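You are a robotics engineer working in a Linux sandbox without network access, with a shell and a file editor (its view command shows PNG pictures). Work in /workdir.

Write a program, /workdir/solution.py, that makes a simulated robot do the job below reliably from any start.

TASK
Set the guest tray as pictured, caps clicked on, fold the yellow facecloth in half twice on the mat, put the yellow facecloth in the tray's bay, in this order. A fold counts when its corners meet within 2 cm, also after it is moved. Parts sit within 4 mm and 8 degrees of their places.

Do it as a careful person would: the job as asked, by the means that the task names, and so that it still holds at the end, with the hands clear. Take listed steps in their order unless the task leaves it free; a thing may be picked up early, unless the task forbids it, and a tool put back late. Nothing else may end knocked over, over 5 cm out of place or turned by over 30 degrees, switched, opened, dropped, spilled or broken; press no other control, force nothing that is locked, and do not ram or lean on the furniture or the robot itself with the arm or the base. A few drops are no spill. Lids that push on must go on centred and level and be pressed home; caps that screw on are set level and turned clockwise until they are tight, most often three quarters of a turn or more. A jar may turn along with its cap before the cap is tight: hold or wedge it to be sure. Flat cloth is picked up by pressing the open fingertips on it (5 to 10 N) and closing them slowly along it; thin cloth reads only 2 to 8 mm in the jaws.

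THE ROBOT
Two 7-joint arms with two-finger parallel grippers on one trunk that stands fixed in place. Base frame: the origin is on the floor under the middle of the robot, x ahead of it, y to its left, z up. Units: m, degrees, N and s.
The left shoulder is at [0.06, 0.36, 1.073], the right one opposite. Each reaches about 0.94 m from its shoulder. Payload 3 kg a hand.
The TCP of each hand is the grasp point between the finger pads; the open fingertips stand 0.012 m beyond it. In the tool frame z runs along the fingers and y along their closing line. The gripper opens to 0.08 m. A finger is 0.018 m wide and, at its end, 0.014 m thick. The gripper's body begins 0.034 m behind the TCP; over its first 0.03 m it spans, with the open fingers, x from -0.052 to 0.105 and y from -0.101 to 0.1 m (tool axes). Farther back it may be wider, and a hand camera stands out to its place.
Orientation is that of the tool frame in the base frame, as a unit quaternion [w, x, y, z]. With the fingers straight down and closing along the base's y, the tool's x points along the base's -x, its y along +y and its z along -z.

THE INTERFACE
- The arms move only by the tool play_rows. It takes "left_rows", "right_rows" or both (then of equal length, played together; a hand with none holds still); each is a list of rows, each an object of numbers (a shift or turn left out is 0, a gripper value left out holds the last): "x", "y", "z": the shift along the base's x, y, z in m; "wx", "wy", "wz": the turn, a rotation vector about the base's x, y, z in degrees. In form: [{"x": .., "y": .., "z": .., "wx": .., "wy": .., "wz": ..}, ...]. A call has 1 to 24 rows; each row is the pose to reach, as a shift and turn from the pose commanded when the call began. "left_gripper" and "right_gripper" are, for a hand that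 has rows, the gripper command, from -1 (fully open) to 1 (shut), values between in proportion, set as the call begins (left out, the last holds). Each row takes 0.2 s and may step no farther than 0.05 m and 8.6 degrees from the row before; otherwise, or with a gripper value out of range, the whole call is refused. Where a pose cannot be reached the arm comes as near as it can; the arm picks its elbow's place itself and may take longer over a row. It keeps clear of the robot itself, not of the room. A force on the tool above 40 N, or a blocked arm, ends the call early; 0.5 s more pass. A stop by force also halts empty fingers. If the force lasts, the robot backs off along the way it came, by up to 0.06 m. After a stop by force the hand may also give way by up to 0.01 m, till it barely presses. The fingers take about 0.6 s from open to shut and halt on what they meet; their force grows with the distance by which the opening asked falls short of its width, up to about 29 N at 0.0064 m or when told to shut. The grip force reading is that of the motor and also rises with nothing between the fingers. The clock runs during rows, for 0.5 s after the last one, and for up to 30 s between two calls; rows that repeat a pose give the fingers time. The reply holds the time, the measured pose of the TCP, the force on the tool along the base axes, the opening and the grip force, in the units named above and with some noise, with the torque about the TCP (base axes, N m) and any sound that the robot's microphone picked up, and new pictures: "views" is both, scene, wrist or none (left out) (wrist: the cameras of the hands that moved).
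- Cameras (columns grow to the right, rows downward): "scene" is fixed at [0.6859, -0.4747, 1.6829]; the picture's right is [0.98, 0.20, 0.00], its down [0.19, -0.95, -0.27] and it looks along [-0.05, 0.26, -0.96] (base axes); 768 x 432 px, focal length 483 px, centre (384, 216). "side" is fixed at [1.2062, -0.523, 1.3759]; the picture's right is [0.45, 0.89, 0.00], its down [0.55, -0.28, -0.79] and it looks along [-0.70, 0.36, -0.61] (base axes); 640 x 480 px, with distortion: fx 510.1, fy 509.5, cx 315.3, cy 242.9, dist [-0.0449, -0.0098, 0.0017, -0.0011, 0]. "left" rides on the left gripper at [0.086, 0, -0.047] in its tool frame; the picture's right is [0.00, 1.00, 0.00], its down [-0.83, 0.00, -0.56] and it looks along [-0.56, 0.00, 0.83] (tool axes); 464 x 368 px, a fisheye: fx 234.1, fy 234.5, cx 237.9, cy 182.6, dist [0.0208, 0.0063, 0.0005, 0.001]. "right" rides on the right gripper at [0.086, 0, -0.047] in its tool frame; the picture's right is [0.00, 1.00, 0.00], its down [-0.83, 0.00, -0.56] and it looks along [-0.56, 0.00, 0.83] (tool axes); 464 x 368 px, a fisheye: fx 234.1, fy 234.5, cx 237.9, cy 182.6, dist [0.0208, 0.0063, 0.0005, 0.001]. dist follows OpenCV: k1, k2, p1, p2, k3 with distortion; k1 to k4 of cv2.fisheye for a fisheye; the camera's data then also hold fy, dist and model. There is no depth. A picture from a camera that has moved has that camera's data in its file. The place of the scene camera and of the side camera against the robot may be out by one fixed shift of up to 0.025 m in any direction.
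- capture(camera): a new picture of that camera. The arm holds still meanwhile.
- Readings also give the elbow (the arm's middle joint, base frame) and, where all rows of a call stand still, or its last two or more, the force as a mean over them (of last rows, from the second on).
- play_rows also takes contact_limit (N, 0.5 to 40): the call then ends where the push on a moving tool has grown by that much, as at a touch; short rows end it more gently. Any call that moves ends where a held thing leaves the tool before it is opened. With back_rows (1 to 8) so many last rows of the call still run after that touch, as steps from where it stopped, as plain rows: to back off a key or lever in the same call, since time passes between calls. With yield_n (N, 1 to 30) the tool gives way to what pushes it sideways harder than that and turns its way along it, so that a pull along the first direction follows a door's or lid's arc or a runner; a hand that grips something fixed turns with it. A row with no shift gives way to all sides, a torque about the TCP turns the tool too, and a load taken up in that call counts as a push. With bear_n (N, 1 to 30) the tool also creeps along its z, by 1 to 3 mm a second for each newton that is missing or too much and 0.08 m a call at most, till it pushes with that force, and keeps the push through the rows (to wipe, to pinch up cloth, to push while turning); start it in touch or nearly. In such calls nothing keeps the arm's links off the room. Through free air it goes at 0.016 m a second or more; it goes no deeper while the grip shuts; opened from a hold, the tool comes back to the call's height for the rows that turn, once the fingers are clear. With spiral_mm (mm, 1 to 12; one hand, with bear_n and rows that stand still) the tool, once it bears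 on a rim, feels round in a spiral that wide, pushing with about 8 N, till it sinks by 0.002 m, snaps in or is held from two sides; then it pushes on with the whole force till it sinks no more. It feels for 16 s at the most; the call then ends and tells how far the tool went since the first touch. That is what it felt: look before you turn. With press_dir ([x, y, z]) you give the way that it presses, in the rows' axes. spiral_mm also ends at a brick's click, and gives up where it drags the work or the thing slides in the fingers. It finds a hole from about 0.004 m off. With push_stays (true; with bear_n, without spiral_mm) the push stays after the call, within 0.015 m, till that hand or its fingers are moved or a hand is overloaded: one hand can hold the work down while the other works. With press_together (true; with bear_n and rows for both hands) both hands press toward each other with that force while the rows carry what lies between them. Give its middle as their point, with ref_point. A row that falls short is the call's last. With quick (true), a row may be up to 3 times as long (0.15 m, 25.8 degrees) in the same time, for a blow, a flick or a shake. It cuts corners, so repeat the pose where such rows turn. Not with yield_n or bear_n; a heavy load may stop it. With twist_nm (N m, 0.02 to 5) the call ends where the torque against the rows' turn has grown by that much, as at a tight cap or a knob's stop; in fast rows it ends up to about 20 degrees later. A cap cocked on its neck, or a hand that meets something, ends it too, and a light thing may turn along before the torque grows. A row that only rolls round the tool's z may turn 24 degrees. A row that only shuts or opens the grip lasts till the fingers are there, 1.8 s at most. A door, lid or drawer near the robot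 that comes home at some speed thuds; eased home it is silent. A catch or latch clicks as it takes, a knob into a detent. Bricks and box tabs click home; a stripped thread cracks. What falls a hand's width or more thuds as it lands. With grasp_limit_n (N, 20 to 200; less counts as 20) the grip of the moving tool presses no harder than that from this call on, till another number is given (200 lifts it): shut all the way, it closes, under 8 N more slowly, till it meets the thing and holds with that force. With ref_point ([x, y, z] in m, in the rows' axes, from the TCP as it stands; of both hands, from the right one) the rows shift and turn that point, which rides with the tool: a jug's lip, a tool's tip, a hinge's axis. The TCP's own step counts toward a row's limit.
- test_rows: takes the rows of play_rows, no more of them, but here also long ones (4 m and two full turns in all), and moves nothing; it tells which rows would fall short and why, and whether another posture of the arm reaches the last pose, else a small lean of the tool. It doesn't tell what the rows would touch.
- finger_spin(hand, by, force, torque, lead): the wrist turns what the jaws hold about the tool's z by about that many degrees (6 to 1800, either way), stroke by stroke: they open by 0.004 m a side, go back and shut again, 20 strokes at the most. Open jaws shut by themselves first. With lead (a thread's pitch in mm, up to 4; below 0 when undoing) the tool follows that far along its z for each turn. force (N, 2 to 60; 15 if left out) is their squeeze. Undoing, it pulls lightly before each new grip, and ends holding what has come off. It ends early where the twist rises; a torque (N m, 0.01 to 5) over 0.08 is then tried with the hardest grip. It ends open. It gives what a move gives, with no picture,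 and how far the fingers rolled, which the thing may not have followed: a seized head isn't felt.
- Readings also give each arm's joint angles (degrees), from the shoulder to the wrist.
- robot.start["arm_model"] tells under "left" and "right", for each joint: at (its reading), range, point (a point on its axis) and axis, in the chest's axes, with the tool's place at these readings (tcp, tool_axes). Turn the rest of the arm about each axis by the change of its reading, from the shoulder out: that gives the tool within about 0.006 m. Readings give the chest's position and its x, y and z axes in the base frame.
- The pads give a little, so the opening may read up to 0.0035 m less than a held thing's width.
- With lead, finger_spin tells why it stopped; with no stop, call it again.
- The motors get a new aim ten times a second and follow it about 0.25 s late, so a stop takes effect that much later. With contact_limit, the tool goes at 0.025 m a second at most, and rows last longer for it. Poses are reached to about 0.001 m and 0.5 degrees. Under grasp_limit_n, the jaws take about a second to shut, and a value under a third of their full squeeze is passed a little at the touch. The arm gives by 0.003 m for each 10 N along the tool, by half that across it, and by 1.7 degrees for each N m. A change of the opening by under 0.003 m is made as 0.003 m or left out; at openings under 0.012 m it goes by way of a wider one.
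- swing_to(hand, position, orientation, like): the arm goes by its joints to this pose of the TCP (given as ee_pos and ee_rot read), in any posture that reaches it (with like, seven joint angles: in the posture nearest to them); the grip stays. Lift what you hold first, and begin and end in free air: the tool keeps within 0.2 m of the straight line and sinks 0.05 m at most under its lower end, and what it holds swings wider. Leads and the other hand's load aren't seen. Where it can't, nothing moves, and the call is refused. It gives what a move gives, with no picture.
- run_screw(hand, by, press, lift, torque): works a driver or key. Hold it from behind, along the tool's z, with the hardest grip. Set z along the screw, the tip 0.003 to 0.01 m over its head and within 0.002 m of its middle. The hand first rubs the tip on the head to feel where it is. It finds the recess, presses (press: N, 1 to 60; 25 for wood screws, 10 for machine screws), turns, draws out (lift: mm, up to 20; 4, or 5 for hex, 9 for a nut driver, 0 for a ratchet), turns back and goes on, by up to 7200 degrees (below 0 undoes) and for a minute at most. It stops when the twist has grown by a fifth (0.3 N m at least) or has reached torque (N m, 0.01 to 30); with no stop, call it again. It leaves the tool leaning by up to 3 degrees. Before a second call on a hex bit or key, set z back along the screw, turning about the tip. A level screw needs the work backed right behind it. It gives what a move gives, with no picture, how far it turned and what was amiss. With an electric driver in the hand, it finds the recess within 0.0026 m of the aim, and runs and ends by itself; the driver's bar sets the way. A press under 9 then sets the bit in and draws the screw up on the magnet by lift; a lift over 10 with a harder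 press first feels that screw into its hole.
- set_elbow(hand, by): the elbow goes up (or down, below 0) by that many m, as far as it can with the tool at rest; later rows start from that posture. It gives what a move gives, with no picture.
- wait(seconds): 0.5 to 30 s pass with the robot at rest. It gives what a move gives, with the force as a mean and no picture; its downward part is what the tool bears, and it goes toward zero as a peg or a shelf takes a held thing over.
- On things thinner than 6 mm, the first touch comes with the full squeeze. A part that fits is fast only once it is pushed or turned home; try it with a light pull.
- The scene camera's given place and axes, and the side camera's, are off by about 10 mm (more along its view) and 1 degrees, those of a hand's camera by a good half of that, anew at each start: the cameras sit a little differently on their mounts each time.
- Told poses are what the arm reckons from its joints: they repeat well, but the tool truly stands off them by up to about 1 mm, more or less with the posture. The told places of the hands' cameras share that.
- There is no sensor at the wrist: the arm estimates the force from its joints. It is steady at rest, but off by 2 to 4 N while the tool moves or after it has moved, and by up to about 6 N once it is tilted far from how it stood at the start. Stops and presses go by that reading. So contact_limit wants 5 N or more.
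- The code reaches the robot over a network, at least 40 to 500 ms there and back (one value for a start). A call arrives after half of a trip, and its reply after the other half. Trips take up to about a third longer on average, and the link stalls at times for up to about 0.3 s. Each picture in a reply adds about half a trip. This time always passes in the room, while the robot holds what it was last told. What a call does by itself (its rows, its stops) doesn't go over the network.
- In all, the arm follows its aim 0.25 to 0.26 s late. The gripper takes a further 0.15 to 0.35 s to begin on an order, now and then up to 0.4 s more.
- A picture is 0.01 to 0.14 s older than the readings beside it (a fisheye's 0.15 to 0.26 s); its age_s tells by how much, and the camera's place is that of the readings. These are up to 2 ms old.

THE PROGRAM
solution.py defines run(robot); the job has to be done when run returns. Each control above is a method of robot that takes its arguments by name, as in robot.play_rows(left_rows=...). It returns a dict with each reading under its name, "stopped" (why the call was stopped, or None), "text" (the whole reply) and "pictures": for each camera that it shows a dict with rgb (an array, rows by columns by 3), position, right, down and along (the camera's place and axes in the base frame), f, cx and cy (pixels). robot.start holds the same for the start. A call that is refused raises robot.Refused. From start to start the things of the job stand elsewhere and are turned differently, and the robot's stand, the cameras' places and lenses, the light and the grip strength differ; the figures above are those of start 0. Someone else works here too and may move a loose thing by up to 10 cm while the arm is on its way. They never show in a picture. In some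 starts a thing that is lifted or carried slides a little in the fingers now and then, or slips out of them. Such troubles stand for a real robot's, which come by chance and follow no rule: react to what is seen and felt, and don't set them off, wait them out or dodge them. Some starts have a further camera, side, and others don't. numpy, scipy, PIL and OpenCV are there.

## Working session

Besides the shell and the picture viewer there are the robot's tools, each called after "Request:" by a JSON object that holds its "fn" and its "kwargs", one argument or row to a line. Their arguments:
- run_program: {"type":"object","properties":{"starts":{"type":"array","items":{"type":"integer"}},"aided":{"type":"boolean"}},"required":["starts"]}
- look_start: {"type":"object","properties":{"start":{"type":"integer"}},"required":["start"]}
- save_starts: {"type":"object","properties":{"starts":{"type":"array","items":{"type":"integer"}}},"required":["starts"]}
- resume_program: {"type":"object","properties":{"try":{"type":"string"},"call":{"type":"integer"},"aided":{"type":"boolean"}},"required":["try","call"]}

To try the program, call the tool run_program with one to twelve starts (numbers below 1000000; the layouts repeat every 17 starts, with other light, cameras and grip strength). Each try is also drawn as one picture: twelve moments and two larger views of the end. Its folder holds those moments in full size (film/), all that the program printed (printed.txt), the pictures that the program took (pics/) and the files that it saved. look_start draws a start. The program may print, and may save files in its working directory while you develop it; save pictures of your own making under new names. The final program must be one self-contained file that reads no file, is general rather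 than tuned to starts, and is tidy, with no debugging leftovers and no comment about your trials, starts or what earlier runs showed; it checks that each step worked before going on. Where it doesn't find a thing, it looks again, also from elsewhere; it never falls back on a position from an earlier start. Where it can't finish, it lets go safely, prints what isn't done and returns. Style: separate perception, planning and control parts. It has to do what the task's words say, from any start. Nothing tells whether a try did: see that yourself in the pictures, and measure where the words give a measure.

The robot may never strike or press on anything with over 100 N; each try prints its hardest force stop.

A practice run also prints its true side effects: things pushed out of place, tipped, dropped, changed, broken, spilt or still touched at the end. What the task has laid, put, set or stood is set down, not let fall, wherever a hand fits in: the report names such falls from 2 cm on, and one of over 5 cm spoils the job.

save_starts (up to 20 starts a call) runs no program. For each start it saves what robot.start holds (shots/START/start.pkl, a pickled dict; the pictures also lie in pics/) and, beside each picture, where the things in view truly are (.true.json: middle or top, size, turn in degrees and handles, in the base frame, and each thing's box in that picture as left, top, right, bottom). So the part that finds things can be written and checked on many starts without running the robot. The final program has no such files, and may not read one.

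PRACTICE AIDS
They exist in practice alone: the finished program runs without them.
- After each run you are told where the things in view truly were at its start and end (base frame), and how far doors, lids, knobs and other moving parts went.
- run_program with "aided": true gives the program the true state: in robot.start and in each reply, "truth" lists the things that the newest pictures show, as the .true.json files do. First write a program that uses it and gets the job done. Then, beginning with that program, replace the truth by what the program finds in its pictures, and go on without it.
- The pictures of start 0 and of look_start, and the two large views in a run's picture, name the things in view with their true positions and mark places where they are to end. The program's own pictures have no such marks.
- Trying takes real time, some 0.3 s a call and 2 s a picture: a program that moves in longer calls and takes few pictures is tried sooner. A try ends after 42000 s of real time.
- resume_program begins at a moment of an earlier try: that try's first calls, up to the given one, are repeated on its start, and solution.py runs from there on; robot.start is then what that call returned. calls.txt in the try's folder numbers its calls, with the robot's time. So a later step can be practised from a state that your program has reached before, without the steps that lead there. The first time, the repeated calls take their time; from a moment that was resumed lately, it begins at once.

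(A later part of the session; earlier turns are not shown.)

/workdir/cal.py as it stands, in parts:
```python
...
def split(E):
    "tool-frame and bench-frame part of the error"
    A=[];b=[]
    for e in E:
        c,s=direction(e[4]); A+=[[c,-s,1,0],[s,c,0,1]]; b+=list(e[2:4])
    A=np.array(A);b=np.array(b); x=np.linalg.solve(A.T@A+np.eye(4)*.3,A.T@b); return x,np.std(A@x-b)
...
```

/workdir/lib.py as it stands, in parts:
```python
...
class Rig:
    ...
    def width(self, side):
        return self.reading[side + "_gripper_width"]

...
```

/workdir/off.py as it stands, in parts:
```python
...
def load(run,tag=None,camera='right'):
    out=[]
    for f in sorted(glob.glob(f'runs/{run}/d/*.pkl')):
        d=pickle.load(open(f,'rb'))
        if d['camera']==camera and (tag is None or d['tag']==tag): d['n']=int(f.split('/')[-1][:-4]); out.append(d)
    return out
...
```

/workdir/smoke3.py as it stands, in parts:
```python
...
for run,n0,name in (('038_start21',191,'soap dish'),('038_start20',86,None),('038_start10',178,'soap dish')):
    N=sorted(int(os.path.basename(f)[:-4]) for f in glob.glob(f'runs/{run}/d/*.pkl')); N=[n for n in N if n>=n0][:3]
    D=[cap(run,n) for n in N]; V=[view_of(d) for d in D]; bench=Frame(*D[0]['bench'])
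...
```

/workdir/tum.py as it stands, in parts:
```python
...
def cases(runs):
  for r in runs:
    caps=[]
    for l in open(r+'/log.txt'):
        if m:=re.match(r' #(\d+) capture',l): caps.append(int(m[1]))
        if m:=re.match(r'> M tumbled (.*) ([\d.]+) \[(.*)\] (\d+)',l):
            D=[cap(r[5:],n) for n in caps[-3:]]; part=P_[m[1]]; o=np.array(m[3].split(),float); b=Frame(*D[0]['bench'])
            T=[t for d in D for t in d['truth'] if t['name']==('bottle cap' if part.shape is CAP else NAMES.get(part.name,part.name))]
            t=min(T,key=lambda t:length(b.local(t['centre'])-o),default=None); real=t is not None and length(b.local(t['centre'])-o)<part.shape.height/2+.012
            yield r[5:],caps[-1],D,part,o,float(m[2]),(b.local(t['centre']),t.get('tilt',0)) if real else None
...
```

```bash
cd /workdir && cat > lg.py <<'EOF'
"lg.py 40_0 from to [width]: compact log, positions in the bench frame (mm)"
import sys,re,glob,pickle,numpy as np
a,s=sys.argv[1].split('_'); r='runs/%03d_start%s'%(int(a),s); lo,hi=int(sys.argv[2]),int(sys.argv[3]); W=int(sys.argv[4]) if len(sys.argv)>4 else 200
o,A=pickle.load(open(sorted(glob.glob(r+'/d/*.pkl'))[-1],'rb'))['bench']; n=0
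for l in open(r+'/log.txt'):
    if m:=re.match(r' #(\d+)',l): n=int(m[1])
    if lo<=n<=hi and not l.startswith('    miss'):
        l=re.sub(r'\b([lr]) (\[[-\d., ]+\])',lambda m:m[1]+str(((np.array(eval(m[2]))-o)@A*1000).round().astype(int).tolist()).replace(' ',''),l)
        l=re.sub(r"swing_to t=(\S+) \{'hand': '(\w+)'.*?\}",r'swing \2 t=\1',l); l=re.sub(r'F\[(.*?)\]',lambda m:'F'+','.join(str(round(float(x))) for x in m[1].split(',')),l)
        l=l.replace('the commanded pose is now the measured one','').replace('_gripper','').replace("'",'').replace('stopped in ','').replace('the force on the tool','force')
        if 'STOP' in l: h,t=l.split('STOP',1); l=h+'STOP'+t[:len(t)//2+1][:130]
        print(l.rstrip()[:W])
EOF
python lg.py 40_0 538 547 300; python lg.py 40_14 423 427 300; python lg.py 40_8 686 690 300; for r in runs/040_*; do grep -o "[0-9]* N[^|]\{0,60\}" $r/log.txt | head -1; done | sort | uniq -c
```

```text
 #538 n=16 t=1340.3  l[-85,54,31] F1,0,1 w4.3 g29 r[-84,-104,33] F3,3,1 w5.9 g28  stops so far: 2, the hardest at 58 N
 #539 n=5 t=1342.7 {left: 0.25, right: 0.25} l[-84,54,31] F2,0,1 w30.4 g0 r[-85,-104,32] F0,1,-1 w30.0 g0  stops so far: 2, the hardest at 58 N
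 #540 n=5 t=1346.3  l[-103,55,35] F2,1,0 w30.4 g0 r[-120,-105,41] F2,1,-1 w30.0 g0  left hand out of reach, approached as far as the arm can: row 2 (row 2: the arm would meet the other arm; short by 0.017 m and 0.0 degrees) | stops so far: 2, the hardest at 58 N
 #541 n=7 t=1349.0  l[-119,54,280] F0,0,-1 w30.4 g0 r[-120,-104,279] F2,0,-2 w30.0 g0  stops so far: 2, the hardest at 58 N
 #542 n=15 t=1352.8  l[-95,564,360] F1,-1,0 w30.4 g0  stops so far: 2, the hardest at 58 N
 #543 n=1 t=1353.9  l[-95,564,360] F0,-1,0 w30.4 g0  stops so far: 2, the hardest at 58 N
 #544 swing left t=1356.4 l[31,466,259] F1,-2,1 w30.4 g1 STOP stopped (left hand): force passed its limit at 142 N (the readings are from after the stop);  stops so far: 3, the
 #545 n=10 t=1359.3  l[-96,564,360] F2,0,2 w30.4 g0  stops so far: 3, the hardest at 142 N
> look 10
 #546 n=1 t=1360.5  r[-120,-104,278] F3,0,-1 w30.0 g0  stops so far: 3, the hardest at 142 N
 #547 swing right t=1365.8 r[157,3,250] F0,-1,0 w30.0 g0  stops so far: 3, the hardest at 142 N
 #423 n=5 t=880.2  l[-92,72,278] F1,0,-2 w30.0 g0 r[-110,-139,280] F2,1,1 w30.3 g0  stops so far: 1, the hardest at 50 N
 #424 n=15 t=884.6  l[-94,514,358] F1,1,0 w30.0 g0  stops so far: 1, the hardest at 50 N
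 #425 n=1 t=885.4  l[-93,514,357] F0,2,1 w30.0 g0  stops so far: 1, the hardest at 50 N
 #426 swing left t=887.6 l[-27,404,280] F-1,1,2 w30.0 g0 STOP stopped (left hand): force passed its limit at 101 N (the readings are from after the stop);  stops so far: 2, the
 #427 n=13 t=890.8  l[-95,513,361] F0,1,0 w30.0 g0  stops so far: 2, the hardest at 101 N
> back 1
 #686 n=5 t=1398.7  l[-119,88,280] F-1,0,0 w29.9 g0 r[-119,-137,280] F1,1,0 w30.2 g0
 #687 n=15 t=1402.3  l[-96,466,361] F1,-2,1 w29.9 g0
 #688 n=1 t=1403.0  l[-96,466,361] F0,-1,0 w29.9 g0
 #689 swing left t=1405.5 l[-21,356,256] F1,0,-3 w29.9 g0 STOP stopped (left hand): force passed its limit at 57 N (the readings are from after the stop);  stops so far: 1, the
 #690 n=14 t=1409.0  l[-97,465,360] F-2,-1,0 w29.9 g0  stops so far: 1, the hardest at 57 N
> look 11
     12  None
```

```bash
cd /workdir && ls && wc -l src/*
```

```text
__pycache__
ba.py
build.py
cal.py
cam.py
clo.py
cs.py
dev.py
ed.py
exp
f2.py
fm.py
lg.py
lg.sh
lib.py
looks.py
mont.py
off.py
pairs.py
pic.py
pics
py
res.sh
runs
sh.py
shots
smoke.py
smoke2.py
smoke3.py
snaps.py
solution.py
src
start0
tr.py
ts.py
tum.py
v
xlib.py
   150 src/a_base.py
   105 src/a_kit.py
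   185 src/b_view.py
   433 src/c_find.py
   162 src/d_cloth.py
   383 src/e_plan.py
   227 src/e_plan2.py
   141 src/f_rig.py
   195 src/g_worker.py
   246 src/h_tray.py
   213 src/i_cloth.py
    32 src/j_run.py
  2472 total
```

```bash
cd /workdir && cat src/a_base.py src/f_rig.py
```

```text
"""Set the guest tray, fold the facecloth twice on the mat and lay it in the tray's bay.

Everything is reckoned in the bench frame: its origin is on the table top under the middle
of the mat, x runs toward the tray, y toward the instruction board and z up. A hand's pose
is the vector (x, y, z, yaw, pitch, roll) in metres and degrees. At yaw 0 the jaws close
along y and the hand camera looks toward +x; pitch leans the fingers toward the yaw.
"""
from contextlib import suppress
from dataclasses import dataclass
from functools import cached_property
from itertools import product

import cv2
import numpy as np
from scipy import ndimage, optimize
from scipy.spatial.transform import Rotation


# ======================================================================================
# Geometry
# ======================================================================================

FINGERS_DOWN = np.diag([-1.0, 1.0, -1.0])


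class Trouble(Exception):
    """A step could not be done."""


def wrap(angle, near=0.0, period=360.0):
    """The equivalent of an angle that lies nearest to another."""
    return (angle - near + period / 2) % period - period / 2 + near


def heading(vector):
    return float(np.degrees(np.arctan2(vector[1], vector[0])))


def direction(degrees):
    return np.array([np.cos(np.radians(degrees)), np.sin(np.radians(degrees))])


def length(vector):
    return float(np.linalg.norm(vector))


def distance_to_segment(points, start, end):
    shares = np.clip((points - start) @ (end - start) / length(end - start) ** 2, 0, 1)
    return np.linalg.norm(start + np.multiply.outer(shares, end - start) - points, axis=-1)


def with_height(xy, z):
    return np.insert(np.asarray(xy, float), 2, z, axis=-1)


def pose(xy, z, yaw, pitch=0.0, roll=0.0):
    return np.array([xy[0], xy[1], z, yaw, pitch, roll], float)


def raised(hand_pose, by):
    return hand_pose + [0, 0, by, 0, 0, 0]


def at_height(hand_pose, z):
    return raised(hand_pose, z - hand_pose[2])


def steps_between(start, goal, step=0.04, turn=7.5):
    """How many rows a straight move takes."""
    change = goal - start
    return max(1, int(np.ceil(max(length(change[:3]) / step, np.abs(change[3:]).sum() / turn))))


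def line(start, goal, count):
    return [start + (goal - start) * (k + 1) / count for k in range(count)]


@dataclass
class Frame:
    """A rigid transform; calling it maps points from the frame into its parent."""
    origin: np.ndarray
    axes: np.ndarray

    @staticmethod
    def level(x, y, z, yaw):
        return Frame(np.array([x, y, z], float), Rotation.from_euler("z", yaw, degrees=True).as_matrix())

    @staticmethod
    def of_hand(hand_pose):
        yaw, pitch, roll = hand_pose[3:]
        turn = Rotation.from_euler("ZYX", [yaw, -pitch, roll], degrees=True).as_matrix()
        return Frame(np.array(hand_pose[:3], float), turn @ FINGERS_DOWN)

    @staticmethod
    def of_step(step):
        """From a shift and a rotation vector in radians."""
        return Frame(np.array(step[:3], float), Rotation.from_rotvec(step[3:6]).as_matrix())

    def __call__(self, points):
        return np.asarray(points, float) @ self.axes.T + self.origin

    def __matmul__(self, other):
        return Frame(self(other.origin), self.axes @ other.axes)

    def inverse(self):
        return Frame(-self.origin @ self.axes, self.axes.T)

    def local(self, points):
        return (np.asarray(points, float) - self.origin) @ self.axes

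    @property
    def xy(self):
        return self.origin[:2]

    @property
    def yaw(self):
        return heading(self.axes[:, 0])

    @property
    def tilt(self):
        return float(np.degrees(np.arccos(np.clip(self.axes[2, 2], -1, 1))))

    def hand_pose(self, near_yaw):
        yaw, pitch, roll = Rotation.from_matrix(self.axes @ FINGERS_DOWN).as_euler("ZYX", degrees=True)
        return np.array([*self.origin, wrap(yaw, near_yaw), -pitch, roll])


def rectangle(half_x, half_y, z, centre=(0.0, 0.0)):
    return np.array([[centre[0] + a * half_x, centre[1] + b * half_y, z]
                     for a, b in ((1, 1), (-1, 1), (-1, -1), (1, -1))])


def circle(radius, z, centre=(0.0, 0.0), count=36):
    angles = np.linspace(0, 2 * np.pi, count, endpoint=False)
    return np.column_stack([centre[0] + radius * np.cos(angles), centre[1] + radius * np.sin(angles), np.full(count, z)])


def rounded(half_x, half_y, radius, z):
    """A rectangle with round corners."""
    quarter = np.linspace(0, 90, 5)
    return np.array([corner + [*radius * direction(90 * k + angle), 0]
                     for k, corner in enumerate(rectangle(half_x - radius, half_y - radius, z)) for angle in quarter])


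def resample(loop, spacing, measure=None):
    """Evenly spaced points along a closed line; the spacing is taken on its image, if one is given."""
    measure = loop if measure is None else measure
    run = np.r_[0, np.cumsum(np.linalg.norm(np.roll(measure, -1, 0) - measure, axis=1))]
    marks = np.linspace(0, run[-1], int(np.clip(run[-1] / spacing, 12, 400)), endpoint=False)
    return np.column_stack([np.interp(marks, run, column) for column in np.vstack([loop, loop[:1]]).T])


# ======================================================================================
# Control: the arms
# ======================================================================================

FULL_OPENING = 0.08
ROWS_PER_CALL = 20


class Rig:
    """Both arms and the cameras, addressed in the bench frame."""

    def __init__(self, robot):
        self.robot = robot
        self.reading = robot.start
        self.bench = Frame.level(0, 0, 0, 0)
        self.mounts, self.greys = {}, {}
        self.snaps = 0
        self._aims = {}

    def shoulder(self, side):
        chest = Frame(np.array(self.reading["chest position"]), np.array(self.reading["chest axes"]).T)
        return self.bench.local(chest(self.robot.start["arm_model"][side]["point"][0]))

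    def frame(self, side):
        w, x, y, z = self.reading[side + "_ee_rot"]
        axes = Rotation.from_quat([x, y, z, w]).as_matrix()
        return self.bench.inverse() @ Frame(np.array(self.reading[side + "_ee_pos"]), axes)

    def pose(self, side):
        """The measured pose, its yaw unwound as far as the wrist is."""
        frame = self.frame(side)
        outward = heading(frame.origin - self.shoulder(side))
        return frame.hand_pose(outward - HANDED[side] * self.reading[side + "_joint angles"][6])

    def width(self, side):
        return self.reading[side + "_gripper_width"]

    def holds_something(self, side):
        return self.width(side) > 0.001 and self.reading[side + "_finger_force"] > 10

    def force(self, side):
        return np.array(self.reading[side + "_force"]) @ self.bench.axes

    def look(self, camera):
        picture = self.robot.capture(camera=camera)["pictures"][camera]
        return View(picture, self.bench, self.mounts.get(camera), self.greys.get(camera))

    def _aim(self, side):
        """The frame that the hand was last told to take, in the bench frame."""
        return self.bench.inverse() @ self._aims[side] if side in self._aims else self.frame(side)

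    def _rows(self, side, poses):
        rows, first = [], self._aim(side)
        for goal in map(Frame.of_hand, poses):
            turn = Rotation.from_matrix(goal.axes @ first.axes.T).as_rotvec(degrees=True)
            values = [*self.bench.axes @ (goal.origin - first.origin), *self.bench.axes @ turn]
            rows.append(dict(zip(("x", "y", "z", "wx", "wy", "wz"), map(float, values))))
        return rows

    def _call(self, paths, **arguments):
        """One call of rows; a hand that ends far from its aim is reckoned from where it stands."""
        self.reading = self.robot.play_rows(**{side + "_rows": self._rows(side, path) for side, path in paths.items()}, **arguments)
        stopped = self.reading["stopped"] or ("out of reach" if "out of reach" in self.reading["text"] else None)
        self.snaps += any(entry.startswith("heard") and ("snap" in entry or "click" in entry)
                          for entry in self.reading["text"].splitlines())
        for side, path in paths.items():
            aim = Frame.of_hand(path[-1])
            miss = aim.inverse() @ self.frame(side)
            MISS(side, self.frame(side).origin - aim.origin, np.degrees(Rotation.from_matrix(miss.axes).as_rotvec()))
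            self._aims[side] = self.bench @ aim
            if stopped or length(miss.origin) > 0.0025 or Rotation.from_matrix(miss.axes).magnitude() > 0.025:
                del self._aims[side]
        return stopped

    def can(self, routes):
        """Whether the hands named can go through these poses together."""
        rows = {side + "_rows": self._rows(side, line(self.pose(side), route[0], 4) + route[1:]) for side, route in routes.items()}
        try:
            return "fall short" not in self.robot.test_rows(**rows)["text"]
        except self.robot.Refused:
            return False

    def play(self, paths, openings=None, **options):
        """Run a list of poses for each hand named, one pose a row. Returns why it stopped, or None."""
        count = len(next(iter(paths.values())))
        size = int(np.ceil(count / np.ceil(count / ROWS_PER_CALL)))
        grips = {side + "_gripper": float(np.clip(1 - 2 * opening / FULL_OPENING, -1, 1)) for side, opening in (openings or {}).items()}
        for first in range(0, count, size):
            if stopped := self._call({side: path[first:first + size] for side, path in paths.items()}, **grips, **options):
                return stopped
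        return None

    def move_both(self, routes, openings=None, step=0.04, hold=0, **options):
        """Take each hand named along straight legs through its poses, all in step."""
        now = {side: self.pose(side) for side in routes}
        paths = {side: [] for side in routes}
        for leg in zip(*routes.values()):
            count = max(steps_between(now[side], goal, step) for side, goal in zip(routes, leg))
            for side, goal in zip(routes, leg):
                paths[side] += line(now[side], goal, count)
                now[side] = goal
        return self.play({side: path + [path[-1]] * hold for side, path in paths.items()}, openings, **options)

    def move(self, side, *route, opening=None, **options):
        return self.move_both({side: route}, None if opening is None else {side: opening}, **options)

    def stay(self, sides, rows, opening=None, **options):
        """Hold the pose for some rows, to work the fingers or to press."""
        openings = None if opening is None else {side: opening for side in sides}
        return self.play({side: [self._aim(side).hand_pose(0)] * rows for side in sides}, openings, **options)

    def grip(self, sides, opening=0.0, **options):
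        """Work the fingers and wait until they have come to rest."""
        self.stay(sides, 5, opening, **options)
        for _ in range(3):
            before = [self.width(side) for side in sides]
            if all(abs(width - opening) < 0.002 and opening for width in before):
                break
            self.stay(sides, 1, **options)
            if np.allclose([self.width(side) for side in sides], before, atol=0.0005):
                break

    def is_twisted(self, side):
        """Whether the arm has drifted out of its natural, elbow-up posture."""
        joints = self.reading[side + "_joint angles"]
        return abs(joints[2]) > 55 or abs(joints[4]) > 120

    def untwist(self, side):
        """Rise into free air and swing back to the natural posture."""
        now = self.pose(side)
        self.move(side, Arm(self.shoulder(side), side).within_reach(at_height(now, max(now[2], 0.2))))
        outward = heading(now[:2] - self.shoulder(side)[:2])
        yaw = wrap(now[3], outward + HANDED[side] * 50)
        goal = self.bench @ Frame.of_hand(pose(self.shoulder(side)[:2] + 0.55 * direction(outward), 0.25, yaw))
        x, y, z, w = Rotation.from_matrix(goal.axes).as_quat()
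        like = [HANDED[side] * wrap(outward + self.bench.yaw), 10, 0, 120, 0, 50, HANDED[side] * (outward - yaw)]
        with suppress(self.robot.Refused):
            self.reading = self.robot.swing_to(hand=side, position=goal.origin.tolist(), orientation=[w, x, y, z], like=like)
            self._aims.pop(side, None)
```

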